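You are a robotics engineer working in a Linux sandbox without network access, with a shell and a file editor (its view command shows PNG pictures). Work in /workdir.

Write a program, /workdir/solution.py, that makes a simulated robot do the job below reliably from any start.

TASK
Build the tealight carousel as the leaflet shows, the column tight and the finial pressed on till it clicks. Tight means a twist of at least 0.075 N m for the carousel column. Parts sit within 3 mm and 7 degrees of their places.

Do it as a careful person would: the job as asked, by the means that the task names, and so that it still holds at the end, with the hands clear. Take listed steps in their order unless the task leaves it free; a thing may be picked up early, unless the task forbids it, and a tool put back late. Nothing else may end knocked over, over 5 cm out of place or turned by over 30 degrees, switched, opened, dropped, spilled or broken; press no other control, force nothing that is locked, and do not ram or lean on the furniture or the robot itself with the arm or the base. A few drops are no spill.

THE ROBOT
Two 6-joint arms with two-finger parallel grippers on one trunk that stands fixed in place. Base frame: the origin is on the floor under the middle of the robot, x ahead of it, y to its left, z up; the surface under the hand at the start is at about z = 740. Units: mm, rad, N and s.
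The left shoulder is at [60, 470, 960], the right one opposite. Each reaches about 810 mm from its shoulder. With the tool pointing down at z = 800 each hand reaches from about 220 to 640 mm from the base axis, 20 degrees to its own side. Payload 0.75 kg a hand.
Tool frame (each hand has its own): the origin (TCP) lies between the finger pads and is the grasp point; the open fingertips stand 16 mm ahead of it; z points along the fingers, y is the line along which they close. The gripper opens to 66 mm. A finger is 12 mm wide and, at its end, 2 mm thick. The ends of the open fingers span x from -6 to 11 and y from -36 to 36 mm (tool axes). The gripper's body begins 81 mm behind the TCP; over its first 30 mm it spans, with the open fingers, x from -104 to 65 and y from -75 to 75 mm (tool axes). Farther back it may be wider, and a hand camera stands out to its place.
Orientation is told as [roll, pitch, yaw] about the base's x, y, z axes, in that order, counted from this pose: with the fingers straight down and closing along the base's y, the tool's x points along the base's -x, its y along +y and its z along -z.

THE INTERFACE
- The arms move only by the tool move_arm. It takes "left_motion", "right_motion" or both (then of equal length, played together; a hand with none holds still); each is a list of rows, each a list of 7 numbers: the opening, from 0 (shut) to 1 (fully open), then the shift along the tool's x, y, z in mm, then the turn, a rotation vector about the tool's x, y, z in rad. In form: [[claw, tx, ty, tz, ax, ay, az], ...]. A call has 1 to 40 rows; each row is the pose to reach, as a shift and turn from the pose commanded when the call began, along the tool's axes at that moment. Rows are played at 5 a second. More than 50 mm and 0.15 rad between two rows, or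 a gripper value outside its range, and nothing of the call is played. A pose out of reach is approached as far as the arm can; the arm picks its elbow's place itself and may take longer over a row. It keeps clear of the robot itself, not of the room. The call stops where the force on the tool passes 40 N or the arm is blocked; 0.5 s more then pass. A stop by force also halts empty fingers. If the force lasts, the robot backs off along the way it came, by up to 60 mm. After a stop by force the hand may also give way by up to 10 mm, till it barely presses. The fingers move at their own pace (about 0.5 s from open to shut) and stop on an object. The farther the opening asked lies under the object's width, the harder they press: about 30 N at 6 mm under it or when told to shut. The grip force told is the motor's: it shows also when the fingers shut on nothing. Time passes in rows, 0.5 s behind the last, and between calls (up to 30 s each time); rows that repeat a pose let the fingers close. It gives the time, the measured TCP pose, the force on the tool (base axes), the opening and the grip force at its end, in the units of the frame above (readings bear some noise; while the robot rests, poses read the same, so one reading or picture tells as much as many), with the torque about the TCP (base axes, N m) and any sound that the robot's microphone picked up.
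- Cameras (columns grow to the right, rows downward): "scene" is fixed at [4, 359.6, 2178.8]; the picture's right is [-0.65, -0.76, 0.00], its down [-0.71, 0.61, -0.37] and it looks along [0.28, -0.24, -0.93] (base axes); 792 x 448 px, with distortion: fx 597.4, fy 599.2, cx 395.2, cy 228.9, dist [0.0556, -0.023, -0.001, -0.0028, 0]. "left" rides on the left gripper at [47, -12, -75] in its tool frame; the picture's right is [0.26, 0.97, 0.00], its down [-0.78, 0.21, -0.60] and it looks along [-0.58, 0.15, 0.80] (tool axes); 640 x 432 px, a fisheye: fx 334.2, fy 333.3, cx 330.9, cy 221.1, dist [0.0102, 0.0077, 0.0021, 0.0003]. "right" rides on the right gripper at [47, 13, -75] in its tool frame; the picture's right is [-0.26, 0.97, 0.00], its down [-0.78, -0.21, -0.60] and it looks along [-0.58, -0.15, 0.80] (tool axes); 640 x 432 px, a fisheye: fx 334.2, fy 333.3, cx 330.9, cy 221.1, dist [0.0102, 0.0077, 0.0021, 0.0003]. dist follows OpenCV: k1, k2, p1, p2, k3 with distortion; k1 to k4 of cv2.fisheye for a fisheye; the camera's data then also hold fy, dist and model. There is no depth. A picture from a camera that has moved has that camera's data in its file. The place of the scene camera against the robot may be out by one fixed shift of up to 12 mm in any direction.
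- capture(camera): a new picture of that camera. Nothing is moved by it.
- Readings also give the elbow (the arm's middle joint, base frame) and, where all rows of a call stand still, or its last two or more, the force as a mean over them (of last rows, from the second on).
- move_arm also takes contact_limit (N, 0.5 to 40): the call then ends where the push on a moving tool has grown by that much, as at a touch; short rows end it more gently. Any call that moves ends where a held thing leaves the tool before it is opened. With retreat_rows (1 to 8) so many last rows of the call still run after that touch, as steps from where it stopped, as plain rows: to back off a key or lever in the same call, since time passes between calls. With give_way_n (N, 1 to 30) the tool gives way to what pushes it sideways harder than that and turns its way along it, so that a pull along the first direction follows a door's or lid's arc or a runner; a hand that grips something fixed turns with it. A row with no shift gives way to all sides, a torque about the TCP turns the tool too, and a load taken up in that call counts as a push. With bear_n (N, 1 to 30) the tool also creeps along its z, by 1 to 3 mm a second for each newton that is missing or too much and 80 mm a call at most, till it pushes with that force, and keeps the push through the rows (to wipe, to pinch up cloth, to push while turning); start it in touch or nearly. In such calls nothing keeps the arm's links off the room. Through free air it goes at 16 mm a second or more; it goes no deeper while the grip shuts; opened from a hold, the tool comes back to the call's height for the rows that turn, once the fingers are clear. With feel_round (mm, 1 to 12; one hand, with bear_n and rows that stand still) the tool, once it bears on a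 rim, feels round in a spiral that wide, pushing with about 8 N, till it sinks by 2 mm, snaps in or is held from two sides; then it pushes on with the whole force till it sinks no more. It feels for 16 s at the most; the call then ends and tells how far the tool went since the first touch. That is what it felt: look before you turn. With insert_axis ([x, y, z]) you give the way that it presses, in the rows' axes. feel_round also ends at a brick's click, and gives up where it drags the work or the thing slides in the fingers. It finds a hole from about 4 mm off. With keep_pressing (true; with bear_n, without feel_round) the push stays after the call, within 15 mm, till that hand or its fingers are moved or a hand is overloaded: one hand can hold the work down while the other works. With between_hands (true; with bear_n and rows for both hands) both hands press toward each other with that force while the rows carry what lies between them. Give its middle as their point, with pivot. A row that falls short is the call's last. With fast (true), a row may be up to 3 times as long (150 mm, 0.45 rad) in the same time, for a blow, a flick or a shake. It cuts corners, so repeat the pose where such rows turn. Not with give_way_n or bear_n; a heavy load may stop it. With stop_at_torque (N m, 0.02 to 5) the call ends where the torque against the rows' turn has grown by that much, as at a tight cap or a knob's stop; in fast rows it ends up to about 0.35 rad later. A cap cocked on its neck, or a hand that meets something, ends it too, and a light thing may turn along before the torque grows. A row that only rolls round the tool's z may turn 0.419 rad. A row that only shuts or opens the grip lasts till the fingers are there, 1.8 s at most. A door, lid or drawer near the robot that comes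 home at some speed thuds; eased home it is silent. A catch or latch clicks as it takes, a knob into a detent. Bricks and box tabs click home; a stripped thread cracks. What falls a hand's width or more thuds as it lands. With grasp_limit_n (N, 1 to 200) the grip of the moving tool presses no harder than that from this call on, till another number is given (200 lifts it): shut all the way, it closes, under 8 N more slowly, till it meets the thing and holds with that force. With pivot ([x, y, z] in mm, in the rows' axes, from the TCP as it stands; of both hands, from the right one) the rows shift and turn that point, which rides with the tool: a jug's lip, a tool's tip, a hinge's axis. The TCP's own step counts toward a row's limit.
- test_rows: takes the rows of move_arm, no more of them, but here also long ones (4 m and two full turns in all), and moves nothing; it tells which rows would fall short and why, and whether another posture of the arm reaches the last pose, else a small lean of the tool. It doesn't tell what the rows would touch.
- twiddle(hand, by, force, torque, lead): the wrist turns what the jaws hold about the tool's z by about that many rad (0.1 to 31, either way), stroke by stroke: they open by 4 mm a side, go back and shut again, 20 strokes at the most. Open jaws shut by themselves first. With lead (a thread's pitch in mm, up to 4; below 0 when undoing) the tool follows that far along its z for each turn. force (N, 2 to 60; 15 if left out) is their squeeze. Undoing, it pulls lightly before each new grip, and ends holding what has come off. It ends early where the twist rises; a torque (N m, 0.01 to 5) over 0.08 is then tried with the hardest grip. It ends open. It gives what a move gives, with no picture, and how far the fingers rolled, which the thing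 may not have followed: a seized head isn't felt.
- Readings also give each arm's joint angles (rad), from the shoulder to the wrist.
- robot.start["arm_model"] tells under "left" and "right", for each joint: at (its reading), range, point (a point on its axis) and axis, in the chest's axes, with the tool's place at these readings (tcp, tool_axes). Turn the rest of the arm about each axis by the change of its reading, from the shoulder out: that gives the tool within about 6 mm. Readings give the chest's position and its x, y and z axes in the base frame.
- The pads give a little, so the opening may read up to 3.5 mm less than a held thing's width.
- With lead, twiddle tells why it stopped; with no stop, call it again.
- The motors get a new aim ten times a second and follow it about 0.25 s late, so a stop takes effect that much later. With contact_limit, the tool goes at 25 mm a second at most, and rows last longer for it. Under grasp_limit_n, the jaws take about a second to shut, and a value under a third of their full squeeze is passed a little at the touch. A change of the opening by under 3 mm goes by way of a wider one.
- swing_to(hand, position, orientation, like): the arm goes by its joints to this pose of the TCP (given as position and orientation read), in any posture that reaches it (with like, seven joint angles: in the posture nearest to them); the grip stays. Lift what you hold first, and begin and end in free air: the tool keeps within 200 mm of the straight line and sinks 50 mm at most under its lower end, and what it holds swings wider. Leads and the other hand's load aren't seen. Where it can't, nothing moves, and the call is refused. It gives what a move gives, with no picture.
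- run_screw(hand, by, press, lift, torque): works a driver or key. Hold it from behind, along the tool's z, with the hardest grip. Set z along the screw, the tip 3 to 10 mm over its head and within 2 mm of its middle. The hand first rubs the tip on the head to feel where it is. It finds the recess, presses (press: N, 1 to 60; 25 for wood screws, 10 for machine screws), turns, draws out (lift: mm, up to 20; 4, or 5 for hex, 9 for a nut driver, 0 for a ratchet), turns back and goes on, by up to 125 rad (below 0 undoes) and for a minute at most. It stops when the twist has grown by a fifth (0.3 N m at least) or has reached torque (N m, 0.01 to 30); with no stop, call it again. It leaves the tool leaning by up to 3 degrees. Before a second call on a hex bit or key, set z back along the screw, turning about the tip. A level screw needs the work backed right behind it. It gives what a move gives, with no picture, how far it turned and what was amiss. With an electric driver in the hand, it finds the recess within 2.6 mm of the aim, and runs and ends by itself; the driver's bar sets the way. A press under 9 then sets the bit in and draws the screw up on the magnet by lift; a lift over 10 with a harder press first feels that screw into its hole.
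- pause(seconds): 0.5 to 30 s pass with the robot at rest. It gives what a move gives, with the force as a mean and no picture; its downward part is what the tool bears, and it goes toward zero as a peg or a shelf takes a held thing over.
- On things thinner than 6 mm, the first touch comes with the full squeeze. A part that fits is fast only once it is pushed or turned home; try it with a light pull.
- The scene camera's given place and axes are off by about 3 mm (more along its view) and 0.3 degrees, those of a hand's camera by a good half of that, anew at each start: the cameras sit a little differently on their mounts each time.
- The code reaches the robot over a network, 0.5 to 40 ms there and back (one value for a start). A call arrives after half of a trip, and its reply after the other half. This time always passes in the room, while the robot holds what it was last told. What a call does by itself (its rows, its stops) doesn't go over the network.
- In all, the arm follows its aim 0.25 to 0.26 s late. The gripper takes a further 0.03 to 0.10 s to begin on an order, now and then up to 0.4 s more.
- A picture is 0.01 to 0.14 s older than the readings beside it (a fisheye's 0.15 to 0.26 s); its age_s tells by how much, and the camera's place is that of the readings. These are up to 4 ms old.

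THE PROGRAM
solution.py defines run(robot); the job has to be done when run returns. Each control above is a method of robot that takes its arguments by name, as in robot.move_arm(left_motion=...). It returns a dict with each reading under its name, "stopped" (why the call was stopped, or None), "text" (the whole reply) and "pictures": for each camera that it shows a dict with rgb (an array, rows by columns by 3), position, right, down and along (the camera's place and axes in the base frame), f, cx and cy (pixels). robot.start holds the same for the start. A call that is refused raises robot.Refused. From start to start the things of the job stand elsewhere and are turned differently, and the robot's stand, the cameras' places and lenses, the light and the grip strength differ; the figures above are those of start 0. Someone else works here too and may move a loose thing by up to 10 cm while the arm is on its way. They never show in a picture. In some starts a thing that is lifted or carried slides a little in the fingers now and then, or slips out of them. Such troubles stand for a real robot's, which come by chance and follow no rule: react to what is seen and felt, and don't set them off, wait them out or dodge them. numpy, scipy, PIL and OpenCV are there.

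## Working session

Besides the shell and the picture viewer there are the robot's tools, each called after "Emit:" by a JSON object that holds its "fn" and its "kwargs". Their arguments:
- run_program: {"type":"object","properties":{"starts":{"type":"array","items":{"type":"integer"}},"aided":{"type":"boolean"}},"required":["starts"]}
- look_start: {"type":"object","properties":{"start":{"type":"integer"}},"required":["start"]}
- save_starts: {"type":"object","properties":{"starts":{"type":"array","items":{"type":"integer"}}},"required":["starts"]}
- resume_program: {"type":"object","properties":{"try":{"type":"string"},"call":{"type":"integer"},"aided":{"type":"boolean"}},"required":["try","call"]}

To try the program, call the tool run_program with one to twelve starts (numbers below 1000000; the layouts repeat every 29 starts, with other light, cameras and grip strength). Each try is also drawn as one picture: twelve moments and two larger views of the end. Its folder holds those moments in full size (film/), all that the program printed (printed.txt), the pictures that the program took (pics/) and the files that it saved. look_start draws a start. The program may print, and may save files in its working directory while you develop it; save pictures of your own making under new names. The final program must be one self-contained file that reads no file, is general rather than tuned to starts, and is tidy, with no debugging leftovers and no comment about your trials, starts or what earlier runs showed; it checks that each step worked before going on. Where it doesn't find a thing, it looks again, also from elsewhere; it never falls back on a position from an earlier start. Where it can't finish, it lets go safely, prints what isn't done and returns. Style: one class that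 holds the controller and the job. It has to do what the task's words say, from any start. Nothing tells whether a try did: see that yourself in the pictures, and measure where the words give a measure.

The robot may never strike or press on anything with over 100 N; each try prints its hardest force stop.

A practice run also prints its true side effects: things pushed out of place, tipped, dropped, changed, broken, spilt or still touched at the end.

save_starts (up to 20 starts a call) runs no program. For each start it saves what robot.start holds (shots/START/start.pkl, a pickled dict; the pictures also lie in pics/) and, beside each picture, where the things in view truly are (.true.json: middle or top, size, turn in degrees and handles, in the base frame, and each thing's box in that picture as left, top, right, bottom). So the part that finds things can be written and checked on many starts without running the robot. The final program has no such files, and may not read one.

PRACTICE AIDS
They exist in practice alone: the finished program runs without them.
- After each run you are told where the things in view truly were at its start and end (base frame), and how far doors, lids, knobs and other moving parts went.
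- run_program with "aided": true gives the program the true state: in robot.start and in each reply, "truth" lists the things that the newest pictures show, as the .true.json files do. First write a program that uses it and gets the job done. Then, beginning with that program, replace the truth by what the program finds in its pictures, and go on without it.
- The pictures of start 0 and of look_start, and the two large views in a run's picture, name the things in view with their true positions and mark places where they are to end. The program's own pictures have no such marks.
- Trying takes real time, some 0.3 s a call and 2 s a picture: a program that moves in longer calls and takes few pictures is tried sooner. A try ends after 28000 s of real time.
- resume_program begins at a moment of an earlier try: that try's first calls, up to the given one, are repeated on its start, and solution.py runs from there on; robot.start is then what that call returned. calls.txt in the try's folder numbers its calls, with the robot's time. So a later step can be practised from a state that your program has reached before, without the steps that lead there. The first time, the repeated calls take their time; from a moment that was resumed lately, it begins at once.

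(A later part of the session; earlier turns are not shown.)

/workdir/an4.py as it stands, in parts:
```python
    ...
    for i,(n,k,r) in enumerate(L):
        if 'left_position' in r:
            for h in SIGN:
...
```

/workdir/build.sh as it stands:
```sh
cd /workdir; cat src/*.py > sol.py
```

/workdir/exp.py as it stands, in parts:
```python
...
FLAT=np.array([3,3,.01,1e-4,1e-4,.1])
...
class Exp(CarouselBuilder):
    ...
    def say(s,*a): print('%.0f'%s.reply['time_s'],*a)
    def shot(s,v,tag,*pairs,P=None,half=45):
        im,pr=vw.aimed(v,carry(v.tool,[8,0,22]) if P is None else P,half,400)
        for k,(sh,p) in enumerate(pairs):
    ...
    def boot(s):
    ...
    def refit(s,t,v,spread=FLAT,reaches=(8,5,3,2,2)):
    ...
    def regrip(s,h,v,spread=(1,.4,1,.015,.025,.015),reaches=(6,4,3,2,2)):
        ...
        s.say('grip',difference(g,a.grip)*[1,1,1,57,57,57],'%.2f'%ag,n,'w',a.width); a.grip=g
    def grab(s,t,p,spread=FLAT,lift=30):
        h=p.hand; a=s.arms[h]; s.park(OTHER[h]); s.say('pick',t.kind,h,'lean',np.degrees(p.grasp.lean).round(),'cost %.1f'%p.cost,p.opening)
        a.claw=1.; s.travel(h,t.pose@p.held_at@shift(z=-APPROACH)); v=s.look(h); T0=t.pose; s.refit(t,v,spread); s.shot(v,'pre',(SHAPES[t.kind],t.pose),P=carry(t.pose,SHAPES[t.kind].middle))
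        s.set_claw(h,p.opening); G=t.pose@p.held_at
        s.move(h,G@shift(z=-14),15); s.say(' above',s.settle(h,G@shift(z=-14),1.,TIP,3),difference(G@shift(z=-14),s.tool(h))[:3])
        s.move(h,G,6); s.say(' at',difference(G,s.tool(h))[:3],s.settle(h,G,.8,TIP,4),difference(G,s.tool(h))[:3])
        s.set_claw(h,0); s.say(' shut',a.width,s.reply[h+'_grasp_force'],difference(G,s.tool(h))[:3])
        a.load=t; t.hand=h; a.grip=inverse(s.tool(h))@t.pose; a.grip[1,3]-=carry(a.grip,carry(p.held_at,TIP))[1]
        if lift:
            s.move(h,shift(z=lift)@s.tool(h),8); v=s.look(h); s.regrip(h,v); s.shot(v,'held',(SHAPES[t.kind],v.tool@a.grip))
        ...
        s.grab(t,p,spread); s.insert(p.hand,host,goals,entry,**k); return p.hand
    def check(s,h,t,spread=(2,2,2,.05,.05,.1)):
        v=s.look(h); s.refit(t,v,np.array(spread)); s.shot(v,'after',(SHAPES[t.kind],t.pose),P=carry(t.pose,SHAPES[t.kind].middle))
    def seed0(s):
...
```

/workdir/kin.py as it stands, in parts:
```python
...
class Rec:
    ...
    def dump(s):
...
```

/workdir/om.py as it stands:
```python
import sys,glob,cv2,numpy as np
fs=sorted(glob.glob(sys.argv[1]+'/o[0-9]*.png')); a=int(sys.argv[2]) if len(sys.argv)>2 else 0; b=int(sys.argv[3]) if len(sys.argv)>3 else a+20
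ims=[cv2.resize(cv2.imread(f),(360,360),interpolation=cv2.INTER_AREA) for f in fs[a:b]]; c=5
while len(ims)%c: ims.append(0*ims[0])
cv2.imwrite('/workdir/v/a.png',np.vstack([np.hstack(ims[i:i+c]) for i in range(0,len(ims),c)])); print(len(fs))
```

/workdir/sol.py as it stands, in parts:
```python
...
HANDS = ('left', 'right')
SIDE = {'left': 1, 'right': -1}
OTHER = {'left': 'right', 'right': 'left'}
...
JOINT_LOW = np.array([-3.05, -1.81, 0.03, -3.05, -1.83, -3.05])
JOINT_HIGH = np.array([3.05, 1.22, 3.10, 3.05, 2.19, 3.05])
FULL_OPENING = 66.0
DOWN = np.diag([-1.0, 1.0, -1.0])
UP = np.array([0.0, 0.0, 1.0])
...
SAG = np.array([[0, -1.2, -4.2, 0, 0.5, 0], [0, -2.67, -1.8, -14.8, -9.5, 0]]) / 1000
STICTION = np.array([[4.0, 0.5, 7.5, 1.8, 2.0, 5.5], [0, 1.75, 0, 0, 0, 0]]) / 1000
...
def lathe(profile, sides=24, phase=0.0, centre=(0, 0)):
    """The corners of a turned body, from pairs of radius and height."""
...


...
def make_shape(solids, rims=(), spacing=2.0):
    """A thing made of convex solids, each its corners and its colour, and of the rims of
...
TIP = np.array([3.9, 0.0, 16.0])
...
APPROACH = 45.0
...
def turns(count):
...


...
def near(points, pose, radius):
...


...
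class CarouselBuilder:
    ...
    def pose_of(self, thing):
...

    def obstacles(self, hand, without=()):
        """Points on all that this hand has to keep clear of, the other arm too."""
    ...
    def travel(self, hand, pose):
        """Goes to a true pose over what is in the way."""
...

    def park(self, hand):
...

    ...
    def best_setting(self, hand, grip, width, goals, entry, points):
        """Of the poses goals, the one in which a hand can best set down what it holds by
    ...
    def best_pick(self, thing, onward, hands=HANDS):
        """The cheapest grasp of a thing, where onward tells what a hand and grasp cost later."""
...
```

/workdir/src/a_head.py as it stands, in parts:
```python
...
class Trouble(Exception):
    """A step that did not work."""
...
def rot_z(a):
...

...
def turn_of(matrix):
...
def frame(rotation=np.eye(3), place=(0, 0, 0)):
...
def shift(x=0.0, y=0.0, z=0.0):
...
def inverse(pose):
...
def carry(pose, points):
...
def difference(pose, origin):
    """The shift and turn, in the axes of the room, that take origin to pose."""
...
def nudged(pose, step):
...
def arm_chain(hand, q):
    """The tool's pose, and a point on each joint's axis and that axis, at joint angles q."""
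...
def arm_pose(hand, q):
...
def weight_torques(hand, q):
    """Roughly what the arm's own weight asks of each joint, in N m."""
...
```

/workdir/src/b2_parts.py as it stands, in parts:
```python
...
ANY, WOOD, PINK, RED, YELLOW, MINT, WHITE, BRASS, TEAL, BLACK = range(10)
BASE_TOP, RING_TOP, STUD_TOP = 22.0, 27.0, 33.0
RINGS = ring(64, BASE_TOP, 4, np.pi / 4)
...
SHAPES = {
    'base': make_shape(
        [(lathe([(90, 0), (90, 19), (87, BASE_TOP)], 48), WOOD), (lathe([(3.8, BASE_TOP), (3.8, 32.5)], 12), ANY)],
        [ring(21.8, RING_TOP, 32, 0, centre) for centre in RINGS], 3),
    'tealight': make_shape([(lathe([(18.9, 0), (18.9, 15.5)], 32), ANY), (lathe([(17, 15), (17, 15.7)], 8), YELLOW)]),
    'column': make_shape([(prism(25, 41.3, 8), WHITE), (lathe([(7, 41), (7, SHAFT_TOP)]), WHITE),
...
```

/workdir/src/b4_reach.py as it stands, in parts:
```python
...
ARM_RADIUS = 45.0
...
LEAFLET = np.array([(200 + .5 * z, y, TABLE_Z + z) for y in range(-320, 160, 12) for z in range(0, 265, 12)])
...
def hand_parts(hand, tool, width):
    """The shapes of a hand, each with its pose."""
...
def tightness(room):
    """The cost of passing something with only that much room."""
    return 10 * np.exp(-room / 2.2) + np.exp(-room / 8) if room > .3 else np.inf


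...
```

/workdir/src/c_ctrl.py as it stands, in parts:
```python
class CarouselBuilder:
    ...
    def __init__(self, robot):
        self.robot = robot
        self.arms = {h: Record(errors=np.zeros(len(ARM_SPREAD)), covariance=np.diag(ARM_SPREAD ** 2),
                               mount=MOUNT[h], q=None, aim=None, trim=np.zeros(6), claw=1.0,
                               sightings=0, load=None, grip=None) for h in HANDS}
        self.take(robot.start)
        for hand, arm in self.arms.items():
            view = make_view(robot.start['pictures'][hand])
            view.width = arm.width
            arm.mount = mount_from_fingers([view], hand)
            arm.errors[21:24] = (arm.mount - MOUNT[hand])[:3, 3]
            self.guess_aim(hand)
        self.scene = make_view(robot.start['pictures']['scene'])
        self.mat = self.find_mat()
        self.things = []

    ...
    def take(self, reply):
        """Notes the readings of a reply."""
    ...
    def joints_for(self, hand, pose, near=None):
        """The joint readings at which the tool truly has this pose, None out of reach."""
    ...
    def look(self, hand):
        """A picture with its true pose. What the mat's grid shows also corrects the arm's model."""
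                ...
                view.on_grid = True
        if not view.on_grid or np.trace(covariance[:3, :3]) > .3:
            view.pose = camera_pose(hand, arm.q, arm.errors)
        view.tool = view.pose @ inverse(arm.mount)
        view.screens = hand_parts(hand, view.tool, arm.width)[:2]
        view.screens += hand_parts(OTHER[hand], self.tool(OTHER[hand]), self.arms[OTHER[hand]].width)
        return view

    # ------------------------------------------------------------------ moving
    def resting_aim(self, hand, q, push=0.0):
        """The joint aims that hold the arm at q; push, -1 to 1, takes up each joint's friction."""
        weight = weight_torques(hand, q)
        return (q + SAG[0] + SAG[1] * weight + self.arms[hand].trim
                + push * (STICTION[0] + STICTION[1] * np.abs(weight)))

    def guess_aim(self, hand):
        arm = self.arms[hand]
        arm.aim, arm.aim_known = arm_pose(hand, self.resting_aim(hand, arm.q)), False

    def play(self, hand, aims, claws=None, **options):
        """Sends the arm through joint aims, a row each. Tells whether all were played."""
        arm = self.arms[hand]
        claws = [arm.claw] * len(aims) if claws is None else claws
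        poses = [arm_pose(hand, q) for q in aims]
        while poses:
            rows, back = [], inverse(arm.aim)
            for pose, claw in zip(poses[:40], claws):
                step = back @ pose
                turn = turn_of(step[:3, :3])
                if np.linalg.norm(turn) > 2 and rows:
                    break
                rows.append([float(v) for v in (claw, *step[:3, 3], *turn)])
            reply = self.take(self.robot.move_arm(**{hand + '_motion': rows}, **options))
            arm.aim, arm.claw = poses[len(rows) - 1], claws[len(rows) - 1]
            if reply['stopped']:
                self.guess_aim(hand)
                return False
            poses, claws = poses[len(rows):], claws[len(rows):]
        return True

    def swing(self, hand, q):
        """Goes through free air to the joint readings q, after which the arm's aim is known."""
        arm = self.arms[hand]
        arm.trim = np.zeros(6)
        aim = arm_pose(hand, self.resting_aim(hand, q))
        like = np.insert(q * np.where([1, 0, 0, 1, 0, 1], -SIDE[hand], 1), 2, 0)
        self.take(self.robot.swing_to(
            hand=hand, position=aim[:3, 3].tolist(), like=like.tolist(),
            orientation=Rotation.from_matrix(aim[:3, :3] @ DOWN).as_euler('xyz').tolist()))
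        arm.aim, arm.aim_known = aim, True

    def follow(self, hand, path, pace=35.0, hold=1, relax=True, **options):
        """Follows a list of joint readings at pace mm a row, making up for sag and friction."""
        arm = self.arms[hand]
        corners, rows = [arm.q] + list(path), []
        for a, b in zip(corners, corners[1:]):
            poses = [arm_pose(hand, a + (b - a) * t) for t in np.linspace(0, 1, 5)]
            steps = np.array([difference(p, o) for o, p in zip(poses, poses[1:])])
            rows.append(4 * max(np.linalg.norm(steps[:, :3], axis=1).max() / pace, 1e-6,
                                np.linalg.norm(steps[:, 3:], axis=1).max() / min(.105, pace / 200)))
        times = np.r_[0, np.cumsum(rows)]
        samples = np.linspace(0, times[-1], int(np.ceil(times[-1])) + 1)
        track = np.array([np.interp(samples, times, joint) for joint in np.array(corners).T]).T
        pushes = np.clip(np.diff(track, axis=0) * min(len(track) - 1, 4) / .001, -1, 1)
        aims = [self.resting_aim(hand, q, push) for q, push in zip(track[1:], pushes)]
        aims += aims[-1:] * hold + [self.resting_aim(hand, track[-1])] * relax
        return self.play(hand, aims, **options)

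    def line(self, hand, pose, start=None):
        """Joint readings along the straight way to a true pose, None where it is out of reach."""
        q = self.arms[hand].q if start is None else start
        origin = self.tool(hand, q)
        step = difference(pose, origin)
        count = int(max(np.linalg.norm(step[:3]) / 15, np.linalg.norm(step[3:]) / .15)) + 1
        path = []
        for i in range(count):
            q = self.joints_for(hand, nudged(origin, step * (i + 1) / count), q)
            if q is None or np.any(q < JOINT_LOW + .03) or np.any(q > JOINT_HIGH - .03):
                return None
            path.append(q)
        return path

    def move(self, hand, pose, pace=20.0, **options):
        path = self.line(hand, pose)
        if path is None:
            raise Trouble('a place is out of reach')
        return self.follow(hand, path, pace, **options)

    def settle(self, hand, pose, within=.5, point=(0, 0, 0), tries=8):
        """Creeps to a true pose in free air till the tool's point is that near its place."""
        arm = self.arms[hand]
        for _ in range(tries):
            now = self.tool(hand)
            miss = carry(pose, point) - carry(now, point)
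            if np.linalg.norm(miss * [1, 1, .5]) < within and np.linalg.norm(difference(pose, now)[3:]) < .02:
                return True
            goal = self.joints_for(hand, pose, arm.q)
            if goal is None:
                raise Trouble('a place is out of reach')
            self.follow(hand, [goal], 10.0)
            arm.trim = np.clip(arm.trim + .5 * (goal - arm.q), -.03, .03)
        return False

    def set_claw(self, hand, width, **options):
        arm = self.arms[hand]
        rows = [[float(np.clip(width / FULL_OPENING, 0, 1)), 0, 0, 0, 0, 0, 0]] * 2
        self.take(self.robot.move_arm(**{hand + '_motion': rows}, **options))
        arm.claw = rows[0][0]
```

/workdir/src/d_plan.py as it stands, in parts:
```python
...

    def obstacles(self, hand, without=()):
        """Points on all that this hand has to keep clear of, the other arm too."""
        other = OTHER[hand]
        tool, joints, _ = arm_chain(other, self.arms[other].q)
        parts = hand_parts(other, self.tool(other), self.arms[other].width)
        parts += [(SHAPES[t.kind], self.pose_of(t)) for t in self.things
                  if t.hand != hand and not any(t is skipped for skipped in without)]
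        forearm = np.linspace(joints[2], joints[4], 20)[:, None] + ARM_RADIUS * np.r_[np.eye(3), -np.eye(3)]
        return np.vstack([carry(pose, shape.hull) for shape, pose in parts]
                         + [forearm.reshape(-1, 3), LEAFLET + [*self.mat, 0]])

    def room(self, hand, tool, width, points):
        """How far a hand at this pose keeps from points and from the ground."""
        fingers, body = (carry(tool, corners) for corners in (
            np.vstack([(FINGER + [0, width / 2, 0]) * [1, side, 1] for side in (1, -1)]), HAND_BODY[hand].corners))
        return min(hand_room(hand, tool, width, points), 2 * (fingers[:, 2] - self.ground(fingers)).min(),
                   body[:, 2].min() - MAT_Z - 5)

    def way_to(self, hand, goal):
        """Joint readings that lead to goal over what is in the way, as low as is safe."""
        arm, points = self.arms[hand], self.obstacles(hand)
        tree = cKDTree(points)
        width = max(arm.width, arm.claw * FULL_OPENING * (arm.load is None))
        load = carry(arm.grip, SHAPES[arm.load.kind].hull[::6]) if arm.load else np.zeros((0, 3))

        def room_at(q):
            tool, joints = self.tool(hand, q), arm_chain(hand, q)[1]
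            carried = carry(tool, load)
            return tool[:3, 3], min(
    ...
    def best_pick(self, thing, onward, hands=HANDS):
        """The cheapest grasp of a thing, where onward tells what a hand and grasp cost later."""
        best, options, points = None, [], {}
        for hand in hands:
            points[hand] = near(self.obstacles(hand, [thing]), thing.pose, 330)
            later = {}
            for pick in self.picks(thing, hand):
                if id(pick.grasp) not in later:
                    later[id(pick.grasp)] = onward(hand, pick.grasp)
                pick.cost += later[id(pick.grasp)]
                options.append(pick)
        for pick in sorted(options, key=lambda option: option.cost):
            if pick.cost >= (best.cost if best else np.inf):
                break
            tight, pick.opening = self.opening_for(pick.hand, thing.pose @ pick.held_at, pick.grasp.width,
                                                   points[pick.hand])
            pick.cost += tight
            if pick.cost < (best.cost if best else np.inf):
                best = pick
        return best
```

```bash
cd /workdir; cat runs/012_start0/o.txt
```

```text
0.25 1 sd [0.26 0.22 0.26 0.53 1.27 1.19] step sd [0.16 0.14 0.26 0.81 0.97 0.72]
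[[  3.4   3.6   3.4   3.5   3.1   3.2   3.    3.1   2.9   3.1   2.8   2.8]
 [ -0.6  -0.6  -0.6  -0.6  -0.5  -0.5  -0.5  -0.6  -0.4  -0.3   0.1  -0. ]
 [  6.    6.1   6.2   6.2   6.2   6.2   6.3   6.4   6.3   6.4   5.5   5.6]
 [-12.3 -11.2 -11.5 -11.9 -12.2 -12.6 -12.9 -13.3 -13.6 -13.2 -15.8 -14.6]]
0.45 1 sd [0.65 0.36 0.39 2.09 1.28 1.5 ] step sd [0.5  0.35 0.34 2.06 1.35 0.58]
[[  3.1   3.2   3.4   3.2   3.    3.1   2.8   3.3   1.8   1.9   2.    1.5]
 [ -0.4  -0.5  -0.6  -0.3  -0.2  -0.    0.4   0.6  -0.3  -0.4  -0.4   0.2]
 [  7.    7.2   6.7   6.7   7.1   7.3   7.5   7.2   6.4   6.2   6.5   6.6]
 [-13.4 -14.  -16.2 -15.3 -15.9 -16.5 -17.2 -18.1 -14.6 -14.5 -15.1 -15.7]]
0.7 1 sd [0.57 0.5  0.46 0.97 2.74 1.75] step sd [0.49 0.43 0.47 1.1  3.01 1.23]
[[  3.1   3.    3.    3.3   2.3   1.3   1.7   2.2   2.6   2.4   2.3   2.5]
 [  0.1   0.2   0.4   0.7   0.4   1.2   1.    0.8   0.6  -0.4  -0.2  -0.4]
 [  7.    7.3   7.8   7.2   6.7   6.3   6.7   7.1   7.5   6.6   6.2   6.5]
 [-14.5 -14.  -14.9 -17.4 -16.9  -8.1  -9.1 -11.5 -12.5 -11.9 -14.4 -15.4]]
0.1 10 sd [0.51 0.48 0.57 1.91 2.73 1.6 ] step sd [0.65 0.54 0.6  2.07 3.68 1.97]
[[  3.1   2.6   2.7   2.7   1.3   2.1   1.8   2.3   2.2   2.6   2.8   1.7]
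 [ -0.   -0.7  -0.9  -0.8   0.   -0.   -1.   -1.2  -0.8  -0.9  -0.1   0.3]
 [  7.4   6.5   6.7   7.    5.7   6.    5.8   6.3   6.8   7.2   7.4   6.8]
 [-14.7 -13.8 -15.9 -17.3  -9.1 -12.   -9.5 -10.9 -13.7 -13.8 -15.9  -9. ]]
0.25 6 sd [0.63 0.36 0.41 1.66 2.57 2.12] step sd [0.87 0.51 0.47 2.1  3.38 1.62]
[[  2.8   3.3   1.7   2.3   3.4   3.    3.3   2.4   2.4   1.3   2.3   3. ]
 [ -1.   -0.9  -0.3  -0.7  -0.6  -0.5  -0.2  -1.1  -0.6   0.2  -0.3  -0.5]
 [  7.    7.    6.6   7.3   7.8   7.3   8.1   7.4   7.2   7.    6.7   6.9]
 [-12.8 -16.4 -10.2 -10.8 -14.4 -15.  -16.3 -14.5 -15.8  -9.1  -9.5 -12.3]]
0.45 4 sd [0.45 0.36 0.44 1.58 2.46 1.39] step sd [0.56 0.46 0.52 2.1  3.39 1.78]
[[  3.7   3.4   3.1   3.1   3.8   4.4   3.6   3.6   3.4   3.6   2.5   3.2]
 [ -1.3  -0.6  -1.   -1.1  -0.9  -0.8  -0.6  -0.1  -0.6  -0.4  -0.3  -1.3]
 [  8.7   8.    7.9   8.    8.5   9.    8.6   8.3   8.1   8.9   8.2   7.5]
 [-18.1 -12.5 -13.5 -14.5 -17.  -19.5 -13.7 -14.6 -16.4 -19.6 -13.8 -12.4]]
1 3 sd [0.4  0.44 0.44 1.51 2.64 1.18] step sd [0.58 0.39 0.68 2.47 4.31 1.86]
[[  4.5   3.2   3.8   3.8   3.3   3.3   3.1   4.1   3.7   3.5   3.6   3.4]
 [ -0.9  -0.8  -0.7  -0.9  -0.2  -0.5  -0.3  -0.6  -0.7  -0.3   0.5   0.3]
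 [  8.9   9.1   8.4   8.5   8.8   8.6   8.7   8.3   8.1   8.4   9.7   8.2]
 [-17.7 -12.3 -14.7 -18.9 -11.9 -15.8 -13.1 -14.2 -16.  -10.3 -15.1 -10. ]]
```

```bash
cd /workdir; python3 - <<'E'
s=open('src/c_ctrl.py').read()
i=s.index("    # ------------------------------------------------------------------ moving")
s=s[:i]+'''    # ------------------------------------------------------------------ moving
    @staticmethod
    def friction(hand, q):
        """How far each joint's aim has to lead for the joint to slide."""
        return STICTION[0] + STICTION[1] * np.abs(weight_torques(hand, q))

    def resting_aim(self, hand, q, push=0.0):
        """The joint aims that hold the arm at q; push, -1 to 1, takes up each joint's friction."""
        return q + SAG[0] + SAG[1] * weight_torques(hand, q) + push * self.friction(hand, q)

    def guess_aim(self, hand):
        """Stands in for the arm's aim after a call that has changed it by itself."""
        arm = self.arms[hand]
        arm.aim, arm.push, arm.aim_known = self.resting_aim(hand, arm.q), np.zeros(6), False

    def play(self, hand, aims, **options):
        """Sends the arm through joint aims, a row each. Tells whether all were played."""
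        arm = self.arms[hand]
        aims = list(aims)
        while aims:
            rows, back = [], inverse(arm_pose(hand, arm.aim))
            for aim in aims[:40]:
                step = back @ arm_pose(hand, aim)
                turn = turn_of(step[:3, :3])
                if np.linalg.norm(turn) > 2 and rows:
                    break
                rows.append([float(v) for v in (arm.claw, *step[:3, 3], *turn)])
            reply = self.take(self.robot.move_arm(**{hand + '_motion': rows}, **options))
            arm.aim, aims = aims[len(rows) - 1], aims[len(rows):]
            if reply['stopped']:
                self.guess_aim(hand)
                return False
        return True

    def swing(self, hand, q):
        """Goes through free air to the joint readings q, after which the arm's aim is known."""
        arm = self.arms[hand]
        aim = self.resting_aim(hand, q)
        pose = arm_pose(hand, aim)
        like = np.insert(q * np.where([1, 0, 0, 1, 0, 1], -SIDE[hand], 1), 2, 0)
        self.take(self.robot.swing_to(
            hand=hand, position=pose[:3, 3].tolist(), like=like.tolist(),
            orientation=Rotation.from_matrix(pose[:3, :3] @ DOWN).as_euler('xyz').tolist()))
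        arm.aim, arm.push, arm.aim_known = aim, np.zeros(6), True

    def follow(self, hand, path, pace=35.0, relax=True, **options):
        """Follows a list of joint readings at pace mm a row, making up for sag and friction."""
        arm = self.arms[hand]
        corners, rows = [arm.q] + list(path), []
        for a, b in zip(corners, corners[1:]):
            poses = [arm_pose(hand, a + (b - a) * t) for t in np.linspace(0, 1, 5)]
            steps = np.array([difference(p, o) for o, p in zip(poses, poses[1:])])
            rows.append(4 * max(np.linalg.norm(steps[:, :3], axis=1).max() / pace, 1e-6,
                                np.linalg.norm(steps[:, 3:], axis=1).max() / min(.105, pace / 200)))
        times = np.r_[0, np.cumsum(rows)]
        samples = np.linspace(0, times[-1], int(np.ceil(times[-1])) + 1)
        track = np.array([np.interp(samples, times, joint) for joint in np.array(corners).T]).T
        pushes = np.clip(np.diff(track, axis=0) * min(len(track) - 1, 4) / .002, -1, 1)
        aims = [self.resting_aim(hand, q, push) for q, push in zip(track[1:], pushes)]
        aims += [aims[-1], self.resting_aim(hand, track[-1])] if relax else []
        arm.push = pushes[-1] * (not relax)
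        return self.play(hand, aims, **options)

    def line(self, hand, pose, start=None):
        """Joint readings along the straight way to a true pose, None where it is out of reach."""
        q = self.arms[hand].q if start is None else start
        origin = self.tool(hand, q)
        step = difference(pose, origin)
        count = int(max(np.linalg.norm(step[:3]) / 15, np.linalg.norm(step[3:]) / .15)) + 1
        path = []
        for i in range(count):
            q = self.joints_for(hand, nudged(origin, step * (i + 1) / count), q)
            if q is None or np.any(q < JOINT_LOW + .03) or np.any(q > JOINT_HIGH - .03):
                return None
            path.append(q)
        return path

    def move(self, hand, pose, pace=20.0, **options):
        path = self.line(hand, pose)
        if path is None:
            raise Trouble('a place is out of reach')
        return self.follow(hand, path, pace, **options)

    def miss(self, hand, pose, point, axis):
        """What the tool's point lacks to be as in pose: along axis, and sideways."""
        lack = carry(pose, point) - carry(self.tool(hand), point)
        return lack @ axis, lack - axis * (lack @ axis)

    def creep(self, hand, pose, point, axis, ahead, gain=.75):
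        """A small step: ahead mm along axis, and sideways toward where the tool's point is in
        pose. The wrist, which has the least friction, makes the sideways part."""
        arm, now = self.arms[hand], self.tool(hand)
        _, joints, axes = arm_chain(hand, arm.q)
        moves = np.c_[np.cross(axes, carry(arm_pose(hand, arm.q), point) - joints), axes].T
        sideways = self.miss(hand, pose, point, axis)[1]
        spin = difference(pose, now)[3:] @ axis
        step = np.linalg.solve(moves, np.r_[ahead * axis, 0, 0, 0])
        by_wrist = moves[:3, 3:] - np.outer(axis, axis @ moves[:3, 3:]) + 200 * np.outer(axis, axis @ moves[3:, 3:])
        step[3:] += gain * np.linalg.solve(by_wrist, sideways + 200 * axis * spin * (abs(spin) > .012))
        push = np.where(np.abs(step) > [.0008, .0005, .0008, .0012, .0012, .004], np.sign(step), arm.push)
        start = arm.aim + .8 * (push - arm.push) * self.friction(hand, arm.q)
        rows = int(abs(ahead) / 4) + 1
        arm.push = push
        return self.play(hand, [start + step * (i + 1) / rows for i in range(rows)])

    def settle(self, hand, pose, point, axis, within=.5, tries=6):
        """Comes along axis, through free air, till the tool's point is as in pose."""
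        for _ in range(tries):
            ahead, sideways = self.miss(hand, pose, point, axis)
            if np.linalg.norm(sideways) > 3 or np.linalg.norm(difference(pose, self.tool(hand))[3:]) > .03:
                self.move(hand, nudged(pose, np.r_[-axis * np.clip(ahead, 0, 4), 0, 0, 0]), 8, relax=False)
            elif -1.5 < ahead < .8 and np.linalg.norm(sideways) < within:
                return True
            else:
                self.creep(hand, pose, point, axis, 0 if -1.5 < ahead < .5 else ahead - .2 - .25 * max(ahead - 3, 0))
        return False

    def relax(self, hand):
        """Lets the arm rest where it is."""
        arm = self.arms[hand]
        arm.push = np.zeros(6)
        self.play(hand, [self.resting_aim(hand, arm.q)])

    def set_claw(self, hand, width, **options):
        arm = self.arms[hand]
        arm.claw = float(np.clip(width / FULL_OPENING, 0, 1))
        self.take(self.robot.move_arm(**{hand + '_motion': [[arm.claw, 0, 0, 0, 0, 0, 0]] * 2}, **options))
'''
s=s.replace("q=None, aim=None, trim=np.zeros(6), claw=1.0,","q=None, claw=1.0,")
open('src/c_ctrl.py','w').write(s)
s=open('src/b2_parts.py').read()
s=s.replace("'tealight': make_shape([(lathe([(18.9, 0), (18.9, 15.5)], 32), ANY), (lathe([(17, 15), (17, 15.7)], 8), YELLOW)]),","'tealight': make_shape([(lathe([(18.9, 0), (18.9, 15.5)], 32), YELLOW)]),")
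open('src/b2_parts.py','w').write(s)

s=open('exp.py').read()
i=s.index("    def grab("); j=s.index("    def check(")
s=s[:i]+'''    def mark(s,name):
        import pickle; n=len(s.robot.log)-1+getattr(s,'calls0',0); s.say('MARK',name,'call',n)
        pickle.dump(dict({k:v for k,v in vars(s).items() if k not in('robot','scene','reply')},calls0=n),open(name+'.pkl','wb'))
    @classmethod
    def load(c,robot,f):
        import pickle; s=c.__new__(c); vars(s).update(pickle.load(open('/workdir/runs/'+f+'.pkl','rb'))); s.robot=robot; s.take(robot.start); return s
    def creep(s,h,pose,point,axis,ahead,**k):
        r=super().creep(h,pose,point,axis,ahead,**k); al,sd=s.miss(h,pose,point,axis); print('      creep %.1f left %.1f'%(ahead,al),sd,s.arms[h].force,s.extra()); return r
    def extra(s): return {k:v for k,v in s.reply.items() if v and not isinstance(v,list) and not k.startswith(('left','right','time','text','chest','pictures','truth'))} or ''
    def grab(s,t,p,spread=FLAT,lift=30):
        h=p.hand; a=s.arms[h]; s.park(OTHER[h]); s.say('pick',t.kind,h,'lean',np.degrees(p.grasp.lean).round(),'cost %.1f'%p.cost,p.opening)
        a.claw=1.; s.travel(h,t.pose@p.held_at@shift(z=-APPROACH)); v=s.look(h); T0=t.pose; s.refit(t,v,spread); s.shot(v,'pre',(SHAPES[t.kind],t.pose),P=carry(t.pose,SHAPES[t.kind].middle))
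        s.set_claw(h,p.opening); G=t.pose@p.held_at; ax=G[:3,2]
        s.move(h,G@shift(z=-20),15,relax=False); s.say(' above',s.settle(h,G@shift(z=-15),TIP,ax,1.,3))
        s.say(' at',s.settle(h,G,TIP,ax,.8))
        s.set_claw(h,0); s.say(' shut',a.width,s.reply[h+'_grasp_force'],difference(G,s.tool(h))[:3])
        a.load=t; t.hand=h; a.grip=inverse(s.tool(h))@t.pose; a.grip[1,3]-=carry(a.grip,carry(p.held_at,TIP))[1]
        if lift:
            s.move(h,shift(z=lift)@s.tool(h),8); v=s.look(h); s.regrip(h,v); s.shot(v,'held',(SHAPES[t.kind],v.tool@a.grip))
    def drop(s,h,extra=10,back=30):
        a=s.arms[h]; t=a.load; s.relax(h); t.pose=s.pose_of(t); s.set_claw(h,min(66,a.width+extra)); t.hand=None; a.load=None
        s.move(h,s.tool(h)@shift(z=-back),8)
    def hover(s,h,host,goals,entry,first=12,low=(0,0,0)):
        a=s.arms[h]; t=a.load; pts=near(s.obstacles(h),goals[0],400)
        c,goal=s.best_setting(h,a.grip,a.width,goals,max(entry,first),pts); rel=inverse(host.pose)@goal; s.say('setting cost',c)
        tool=lambda up:shift(z=up)@host.pose@rel@inverse(a.grip)
        s.travel(h,tool(max(first,entry+12)+8))
        for up in (max(first,entry+12),entry+3):
            if up<entry+4: s.move(h,tool(up+5),6,relax=False)
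            ok=s.settle(h,tool(up),carry(a.grip,low),-UP,.5 if up<entry+4 else 1.5); v=s.look(h); s.regrip(h,v); s.refit(host,v); s.shot(v,'hover',(SHAPES[t.kind],v.tool@a.grip),(SHAPES[host.kind],host.pose))
            s.say(' hover',ok,difference(v.tool@a.grip,host.pose@rel)*[1,1,1,57,57,57])
        return tool
    def insert(s,h,host,goals,entry,push=3,first=12,low=(0,0,0)):
        a=s.arms[h]; t=a.load; tool=s.hover(h,host,goals,entry,first,low); pt=carry(a.grip,low)
        s.settle(h,tool(entry+1.5),pt,-UP,.4,4); blocked=0
        for i in range(20):
            left=s.miss(h,tool(0),pt,-UP)[0]; st=2.5 if left>entry-3 else min(8,max(left,1.5)); s.creep(h,tool(0),pt,-UP,st); got=left-s.miss(h,tool(0),pt,-UP)[0]
            blocked=max(0,blocked+st-got) if got<.6*st else 0
            if blocked>push or left-got<-2: break
        v=s.look(h); s.regrip(h,v); s.shot(v,'in',(SHAPES[t.kind],v.tool@a.grip),(SHAPES[host.kind],host.pose)); s.say(' in',difference(v.tool@a.grip,tool(0)@a.grip)*[1,1,1,57,57,57]); return tool
    def fetch(s,t,goals,entry,spread=FLAT,hands=HANDS):
        pts={h:near(s.obstacles(h,[t]),goals[0],400) for h in HANDS}; t0=time.time()
        p=s.best_pick(t,lambda h,g:s.best_setting(h,inverse(g.pose),g.width,goals,entry,pts[h])[0] if g.fits else np.inf,hands); s.say('planned in %.1f'%(time.time()-t0))
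        s.grab(t,p,spread); return p.hand
    def put(s,t,host,goals,entry,spread=FLAT,**k):
        h=s.fetch(t,goals,max(entry,k.get('first',0)),spread); s.insert(h,host,goals,entry,**k); return h
    def set_down(s,t,h,spot):
        a=s.arms[h]; pts=s.obstacles(h,[t]); p=s.best_pick(t,lambda h,g:s.best_setting(h,inverse(g.pose),g.width,spot,5,pts)[0],[h])
        s.grab(t,p); goal=s.best_setting(h,a.grip,14,spot,5,pts)[1]; s.travel(h,shift(z=25)@goal@inverse(a.grip)); s.move(h,shift(z=-2)@goal@inverse(a.grip),4,relax=False); s.say('set',difference(s.pose_of(t),goal)*[1,1,1,57,57,57])
        s.drop(h,back=70); t.pose=frame(rot_z(np.arctan2(t.pose[1,0],t.pose[0,0])),[*t.pose[:2,3],748]); s.check(h,t,FLAT)
'''+s[j:]
open('exp.py','w').write(s)
E
sh build.sh; cat > solution.py <<'E'
import sys; sys.path.insert(0,'/workdir')
from exp import *
def run(robot):
    robot=Rec(robot); s=Exp(robot)
    try:
        s.boot(); s.seed0(); b=s.base
        p=s.best_pick(b,lambda h,g:0,['right']); h=p.hand; s.grab(b,p,lift=0)
        goal=shift(-100,18,0)@s.tool(h); s.move(h,goal,6)
        s.drop(h,back=50); b.pose=frame(rot_z(np.arctan2(b.pose[1,0],b.pose[0,0])),[*b.pose[:2,3],748]); s.set_claw(h,66); v=s.look(h); s.refit(b,v,FLAT*[3,3,1,1,1,3],(20,14,8,5,3,2)); s.say(b.pose[:3,3])
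        t=s.tea[1]; h=s.put(t,b,b.pose@shift(*RINGS[3])@turns(24),5); s.drop(h); s.check(h,t)
        t=s.col; s.set_down(t,'left',shift(440,175,748)@turns(24))
        goals=b.pose@shift(z=BASE_TOP)@turns(24); h=s.fetch(t,goals,11); s.mark('colheld')
        s.insert(h,b,goals,11); s.relax(h); s.mark('colon'); a=s.arms[h]
        for i in range(3):
            r=s.take(robot.twiddle(hand=h,by=12.,force=15,torque=.12,lead=1.25)); print(r['text'].split('left_position')[0],r['text'].split('chest axes')[1][60:],s.extra()); s.say(s.tool(h)[:3,3]-b.pose[:3,3],a.width)
            v=s.look(h); s.refit(b,v); t.hand=None; t.pose=s.tool(h)@a.grip; s.shot(v,'tw',(SHAPES[t.kind],t.pose),(SHAPES['base'],b.pose),half=70); s.mark('tw%d'%i)
    finally: robot.dump()
E
```

```text
(no output)
```

Emit:
{"fn": "run_program", "kwargs": {"starts": [0]}}

```text
start 0: the program crashed; ended at 68 s after 42 calls; force stops 0; side effects: carousel light2 is still touched; picture: runs/013_start0/film.png
truly, at the start (base frame, mm): beeswax tealight middle [293.0, 33.0, 756.0], turned 152.0 degrees; beeswax tealight middle [282.0, 170.0, 756.0], turned 135.0 degrees; beeswax tealight middle [322.0, -122.0, 756.0], turned -161.0 degrees; beeswax tealight middle [315.0, -302.0, 756.0], turned -165.0 degrees; carousel base middle [509.0, -19.0, 764.0], turned 175.0 degrees; green deck middle [293.0, 264.0, 761.0], turned -4.0 degrees; wooden tulip middle [527.0, -213.0, 767.0], turned -109.0 degrees; wooden tulip middle [299.0, -246.0, 767.0], turned 76.0 degrees; wooden tulip middle [312.0, -192.0, 767.0], turned -148.0 degrees; vane hub middle [564.0, -160.0, 758.0], turned -90.0 degrees; card vane middle [370.0, 420.0, 747.0], turned 138.0 degrees; card vane middle [405.0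, 255.0, 769.0], turned 0.0 degrees; card vane middle [542.0, 413.0, 754.0], turned -13.0 degrees; card vane middle [456.0, -175.0, 762.0], turned -95.0 degrees; card vane middle [645.0, -360.0, 758.0], turned -86.0 degrees; card vane middle [517.0, -369.0, 752.0], turned -67.0 degrees
truly, at the end (base frame, mm): beeswax tealight middle [293.0, 33.0, 756.0], turned 152.0 degrees; beeswax tealight middle [282.0, 172.0, 786.0], turned 135.0 degrees; beeswax tealight middle [322.0, -122.0, 756.0], turned -161.0 degrees; beeswax tealight middle [315.0, -302.0, 756.0], turned -165.0 degrees; carousel base middle [416.0, -6.0, 764.0], turned 174.0 degrees; green deck middle [293.0, 264.0, 761.0], turned -4.0 degrees; wooden tulip middle [527.0, -213.0, 767.0], turned -109.0 degrees; wooden tulip middle [299.0, -246.0, 767.0], turned 76.0 degrees; wooden tulip middle [312.0, -192.0, 767.0], turned -148.0 degrees; vane hub middle [564.0, -160.0, 758.0], turned -90.0 degrees; card vane middle [370.0, 420.0, 747.0], turned 138.0 degrees; card vane middle [404.0, 255.0, 769.0], turned 0.0 degrees; card vane middle [542.0, 413.0, 754.0], turned -13.0 degrees; card vane middle [456.0, -175.0, 762.0], turned -95.0 degrees; card vane middle [645.0, -360.0, 758.0], turned -86.0 degrees; card vane middle [517.0, -369.0, 752.0], turned -67.0 degrees
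33 pick base right lean -24.0 cost 1.4 21.6
38 refit base [-0.32  0.03  0.   -0.   -0.   -0.06] 0.78 228 True
      creep 4.6 left 0.5 [-0.31  0.34 -0.01] [-7.7 -6.4  2.1] 
41  above True
      creep 12.2 left 2.8 [-0.05 -0.22 -0.08] [-6.9 -7.   1.1] 
      creep 2.6 left -0.6 [0.21 0.18 0.12] [-7.  -6.8  2.7] 
43  at True
44  shut 6.9 30.3 [-0.1  -0.29  0.54]
55 refit base [ 0.3  -0.33  0.   -0.   -0.   -0.04] 0.82 233 True
55 [411.8   6.8 748. ]
55 planned in 1.8
55 pick tealight right lean -36.0 cost 10.6 51.8
60 refit tealight [ 0.18  1.84  0.   -0.    0.    0.38] 0.76 110 True
      creep 4.0 left 0.4 [ 0.16 -0.08 -0.06] [-3.5 -9.4  2. ] 
63  above True
      creep 12.1 left 4.2 [-0.2   0.75  0.54] [ -4.3 -10.4   2.5] 
      creep 3.7 left -0.3 [-0.37  0.24  0.18] [ -4.3 -10.5   2.1] 
65  at True
67  shut 36.6 29.7 [ 0.23 -1.09 -0.49]
68 grip [-1.41 -0.16 -1.2   0.2   1.7  -0.13] 0.61 90 w 36.6
Traceback (most recent call last):
  File "solution.py", line 10, in run
    t=s.tea[1]; h=s.put(t,b,b.pose@shift(*RINGS[3])@turns(24),5); s.drop(h); s.check(h,t)
                  ~~~~~^^^^^^^^^^^^^^^^^^^^^^^^^^^^^^^^^^^^^^^^^
  File "/workdir/exp.py", line 76, in put
    h=s.fetch(t,goals,max(entry,k.get('first',0)),spread); s.insert(h,host,goals,entry,**k); return h
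                                                           ~~~~~~~~^^^^^^^^^^^^^^^^^^^^^^^^
  File "/workdir/exp.py", line 64, in insert
    a=s.arms[h]; t=a.load; tool=s.hover(h,host,goals,entry,first,low); pt=carry(a.grip,low)
                                ~~~~~~~^^^^^^^^^^^^^^^^^^^^^^^^^^^^^^
  File "/workdir/exp.py", line 55, in hover
    c,goal=s.best_setting(h,a.grip,a.width,goals,max(entry,first),pts); rel=inverse(host.pose)@goal; s.say('setting cost',c)
                                                                            ~~~~~~~~~~~~~~~~~~^~~~~
ValueError: matmul: Input operand 1 does not have enough dimensions (has 0, gufunc core with signature (n?,k),(k,m?)->(n?,m?) requires 1)
```

```bash
cd /workdir; python3 - <<'E'
s=open('src/d_plan.py').read()
old=s[s.index("    def obstacles("):s.index("    def room(")]
new='''    def obstacles(self, without=()):
        """Points on all that stands on the table."""
        return np.vstack([carry(thing.pose, SHAPES[thing.kind].hull) for thing in self.things
                          if thing.hand is None and not any(thing is skipped for skipped in without)]
                         + [LEAFLET + [*self.mat, 0]])

    def arm_points(self, hand):
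        """Points on a hand, its forearm and what it holds."""
        arm = self.arms[hand]
        joints = arm_chain(hand, arm.q)[1]
        parts = hand_parts(hand, self.tool(hand), arm.width)
        parts += [(SHAPES[arm.load.kind], self.pose_of(arm.load))] if arm.load else []
        forearm = np.linspace(joints[2], joints[4], 20)[:, None] + ARM_RADIUS * np.r_[np.eye(3), -np.eye(3)]
        return np.vstack([carry(pose, shape.hull) for shape, pose in parts] + [forearm.reshape(-1, 3)])

'''
s=s.replace(old,new)
s=s.replace("arm, points = self.arms[hand], self.obstacles(hand)","arm, points = self.arms[hand], np.vstack([self.obstacles(), self.arm_points(OTHER[hand])])")
s=s.replace("""        best, options, points = None, [], {}
        for hand in hands:
            points[hand] = near(self.obstacles(hand, [thing]), thing.pose, 330)
""","""        best, options, points = None, [], near(self.obstacles([thing]), thing.pose, 330)
        for hand in hands:
""").replace("""pick.grasp.width,
                                                   points[pick.hand])""","pick.grasp.width, points)")
open('src/d_plan.py','w').write(s)
s=open('src/b4_reach.py').read()
s=s.replace("return 10 * np.exp(-room / 2.2) + np.exp(-room / 8) if room > .3 else np.inf","return 10 * np.exp(-max(room, -10) / 2.2) + np.exp(-room / 8) + 20 * max(.5 - room, 0)")
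open('src/b4_reach.py','w').write(s)
s=open('exp.py').read()
s=s.replace("s.obstacles(h)","s.obstacles()").replace("s.obstacles(h,[t])","s.obstacles([t])")
open('exp.py','w').write(s)
E
sh build.sh
```

```text
(no output)
```

Emit:
{"fn": "run_program", "kwargs": {"starts": [0]}}

```text
start 0: the program crashed; ended at 91 s after 68 calls; force stops 0; side effects: none; picture: runs/014_start0/film.png
truly, at the start (base frame, mm): beeswax tealight middle [293.0, 33.0, 756.0], turned 152.0 degrees; beeswax tealight middle [282.0, 170.0, 756.0], turned 135.0 degrees; beeswax tealight middle [322.0, -122.0, 756.0], turned -161.0 degrees; beeswax tealight middle [315.0, -302.0, 756.0], turned -165.0 degrees; carousel base middle [509.0, -19.0, 764.0], turned 175.0 degrees; green deck middle [293.0, 264.0, 761.0], turned -4.0 degrees; wooden tulip middle [527.0, -213.0, 767.0], turned -109.0 degrees; wooden tulip middle [299.0, -246.0, 767.0], turned 76.0 degrees; wooden tulip middle [312.0, -192.0, 767.0], turned -148.0 degrees; vane hub middle [564.0, -160.0, 758.0], turned -90.0 degrees; card vane middle [370.0, 420.0, 747.0], turned 138.0 degrees; card vane middle [405.0, 255.0, 769.0], turned 0.0 degrees; card vane middle [542.0, 413.0, 754.0], turned -13.0 degrees; card vane middle [456.0, -175.0, 762.0], turned -95.0 degrees; card vane middle [645.0, -360.0, 758.0], turned -86.0 degrees; card vane middle [517.0, -369.0, 752.0], turned -67.0 degrees
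truly, at the end (base frame, mm): beeswax tealight middle [293.0, 33.0, 756.0], turned 152.0 degrees; beeswax tealight middle [363.0, 54.0, 756.0], turned 117.0 degrees; beeswax tealight middle [322.0, -122.0, 756.0], turned -161.0 degrees; beeswax tealight middle [315.0, -302.0, 756.0], turned -165.0 degrees; carousel base middle [481.0, 64.0, 764.0], turned 173.0 degrees; wooden tulip middle [527.0, -213.0, 767.0], turned -109.0 degrees; wooden tulip middle [299.0, -246.0, 767.0], turned 76.0 degrees; wooden tulip middle [312.0, -192.0, 767.0], turned -148.0 degrees; vane hub middle [564.0, -160.0, 758.0], turned -90.0 degrees; card vane middle [370.0, 420.0, 747.0], turned 138.0 degrees; card vane middle [404.0, 255.0, 769.0], turned 0.0 degrees; card vane middle [542.0, 413.0, 754.0], turned -13.0 degrees; card vane middle [456.0, -175.0, 762.0], turned -95.0 degrees; card vane middle [645.0, -360.0, 758.0], turned -86.0 degrees; card vane middle [517.0, -369.0, 752.0], turned -67.0 degrees; carousel column middle [569.0, 150.0, 808.0], turned -90.0 degrees
 [-0.5   0.43  0.  ] [ 2.6 -1.8  1. ] 
      creep 0.9 left 0.3 [1.83 0.22 0.  ] [-2.1  2.4  1. ] 
      creep 0.0 left -0.2 [-0.19  0.91  0.  ] [ 1.2 -1.5  1.1] 
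      creep 2.5 left 4.7 [ 0.57 -0.31  0.  ] [-0.4  2.9  1.4] 
      creep 2.5 left 2.3 [ 0.72 -0.67  0.  ] [-0.9  2.6  2.2] 
      creep 2.5 left 0.2 [-1.31  0.22  0.  ] [-0.9  1.4  1.3] 
      creep 1.5 left -3.0 [ 0.5  -0.99  0.  ] [-3.2  4.5  2.4] 
87 grip [-0.01  0.02 -0.03  0.02 -0.14  0.01] 0.93 83 w 36.5
87  in [ 0.08  0.18 -2.95 -0.05 -0.19  0.29]
90 refit tealight [ 0.43 -0.06 -0.09 -0.47 -0.45 -0.38] 0.20 76 True
90 pick column left lean -12.0 cost 1.4 28
Traceback (most recent call last):
  File "solution.py", line 11, in run
    t=s.col; s.set_down(t,'left',shift(440,175,748)@turns(24))
             ~~~~~~~~~~^^^^^^^^^^^^^^^^^^^^^^^^^^^^^^^^^^^^^^^
  File "/workdir/exp.py", line 79, in set_down
    s.grab(t,p); goal=s.best_setting(h,a.grip,14,spot,5,pts)[1]; s.travel(h,shift(z=25)@goal@inverse(a.grip)); s.move(h,shift(z=-2)@goal@inverse(a.grip),4,relax=False); s.say('set',difference(s.pose_of(t),goal)*[1,1,1,57,57,57])
    ~~~~~~^^^^^
  File "/workdir/exp.py", line 42, in grab
    a.claw=1.; s.travel(h,t.pose@p.held_at@shift(z=-APPROACH)); v=s.look(h); T0=t.pose; s.refit(t,v,spread); s.shot(v,'pre',(SHAPES[t.kind],t.pose),P=carry(t.pose,SHAPES[t.kind].middle))
               ~~~~~~~~^^^^^^^^^^^^^^^^^^^^^^^^^^^^^^^^^^^^^^^
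  File "/workdir/sol.py", line 962, in travel
    if not self.follow(hand, self.way_to(hand, goal)):
           ~~~~~~~~~~~^^^^^^^^^^^^^^^^^^^^^^^^^^^^^^^
  File "/workdir/sol.py", line 826, in follow
    return self.play(hand, aims, **options)
           ~~~~~~~~~^^^^^^^^^^^^^^^^^^^^^^^
  File "/workdir/sol.py", line 792, in play
    reply = self.take(self.robot.move_arm(**{hand + '_motion': rows}, **options))
                      ~~~~~~~~~~~~~~~~~~~^^^^^^^^^^^^^^^^^^^^^^^^^^^^^^^^^^^^^^^
  File "/workdir/kin.py", line 35, in f
    r=getattr(s.r,n)(**k); s.log.append((n,dict(k,note=s.note),r)); return r
Refused: row 9 steps farther than a row can; nothing moved
```

```bash
cd /workdir; cut -c1-150 runs/014_start0/printed.txt | head -50; python3 om.py runs/014_start0
```

```text
33 pick base right lean -24.0 cost 1.4 21.6
38 refit base [-1.44  3.9   0.    0.   -0.    0.92] 0.27 228 True
      creep 4.1 left 1.1 [ 0.1  -1.15 -0.3 ] [-6.8 -6.8  1.3] 
      creep 0.9 left 0.3 [-0.7  -1.63 -0.71] [-3.3 -2.6  0.9] 
      creep 0.0 left -0.7 [0.22 0.63 0.26] [-6.5 -7.4  1.4] 
43  above False
      creep 11.3 left 2.9 [0.92 0.88 0.57] [-7.  -6.5  1.6] 
      creep 2.7 left 0.4 [-0.17 -0.61 -0.23] [-7.3 -7.1  1.4] 
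45  at True
46  shut 0.5 22.2 [-1.19 -1.77 -1.17]
55 refit base [ 3.42 -0.04 -0.   -0.    0.   -2.29] 0.14 234 True
55 [405.82  16.87 748.  ]
55 planned in 0.9
61 pick tealight left lean 0.0 cost 4.3 51.8
64 refit tealight [0.79 0.02 0.   0.   0.   1.18] 0.87 104 True
      creep 5.0 left -1.2 [ 1.13 -1.67 -0.  ] [-1.4  1.3  2.1] 
      creep 0.0 left -1.6 [ 0.61 -2.08 -0.  ] [-0.8  0.9  1.9] 
      creep -1.8 left -0.2 [-0.46  1.38  0.  ] [ 2.  -3.2 -2.8] 
69  above False
      creep 11.6 left 5.5 [-1.6   1.77  0.  ] [ 0.  -1.3  2.9] 
      creep 4.7 left 0.6 [-0.11  0.07  0.  ] [0.2 0.  1.9] 
71  at True
72  shut 36.4 30.1 [ 0.18 -1.1  -0.3 ]
74 grip [ 1.    0.14 -0.59  0.33 -0.01  0.  ] 0.79 81 w 36.4
74 setting cost 4.078716131251561
      creep 6.4 left 3.4 [-1.16  1.56  0.  ] [ 0.9 -0.6  2.6] 
      creep 3.1 left -0.3 [-0.51  0.4   0.  ] [ 0.5 -1.2  1.8] 
79 grip [ 0.12  0.06 -0.21 -0.89 -1.05 -0.  ] 0.94 84 w 36.5
79 refit base [-0.9   1.08 -0.    0.   -0.    1.97] 0.07 179 True
79  hover True [ 3.26 -0.26 17.27 -1.05 -1.37 -1.67]
      creep 3.7 left 0.7 [-0.38 -0.29  0.  ] [-1.   0.1  1.5] 
80 grip [ 0.03  0.04 -0.1  -0.01 -0.25  0.02] 0.87 84 w 36.5
80 refit base [-2.02  1.16 -0.   -0.   -0.    2.01] 0.10 172 True
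80  hover True [ 3.6   1.12  9.19 -0.15 -0.09 -1.76]
      creep 1.5 left 1.1 [-0.5   0.43  0.  ] [ 2.6 -1.8  1. ] 
      creep 0.9 left 0.3 [1.83 0.22 0.  ] [-2.1  2.4  1. ] 
      creep 0.0 left -0.2 [-0.19  0.91  0.  ] [ 1.2 -1.5  1.1] 
      creep 2.5 left 4.7 [ 0.57 -0.31  0.  ] [-0.4  2.9  1.4] 
      creep 2.5 left 2.3 [ 0.72 -0.67  0.  ] [-0.9  2.6  2.2] 
      creep 2.5 left 0.2 [-1.31  0.22  0.  ] [-0.9  1.4  1.3] 
      creep 1.5 left -3.0 [ 0.5  -0.99  0.  ] [-3.2  4.5  2.4] 
87 grip [-0.01  0.02 -0.03  0.02 -0.14  0.01] 0.93 83 w 36.5
87  in [ 0.08  0.18 -2.95 -0.05 -0.19  0.29]
90 refit tealight [ 0.43 -0.06 -0.09 -0.47 -0.45 -0.38] 0.20 76 True
90 pick column left lean -12.0 cost 1.4 28
Traceback (most recent call last):
7
```

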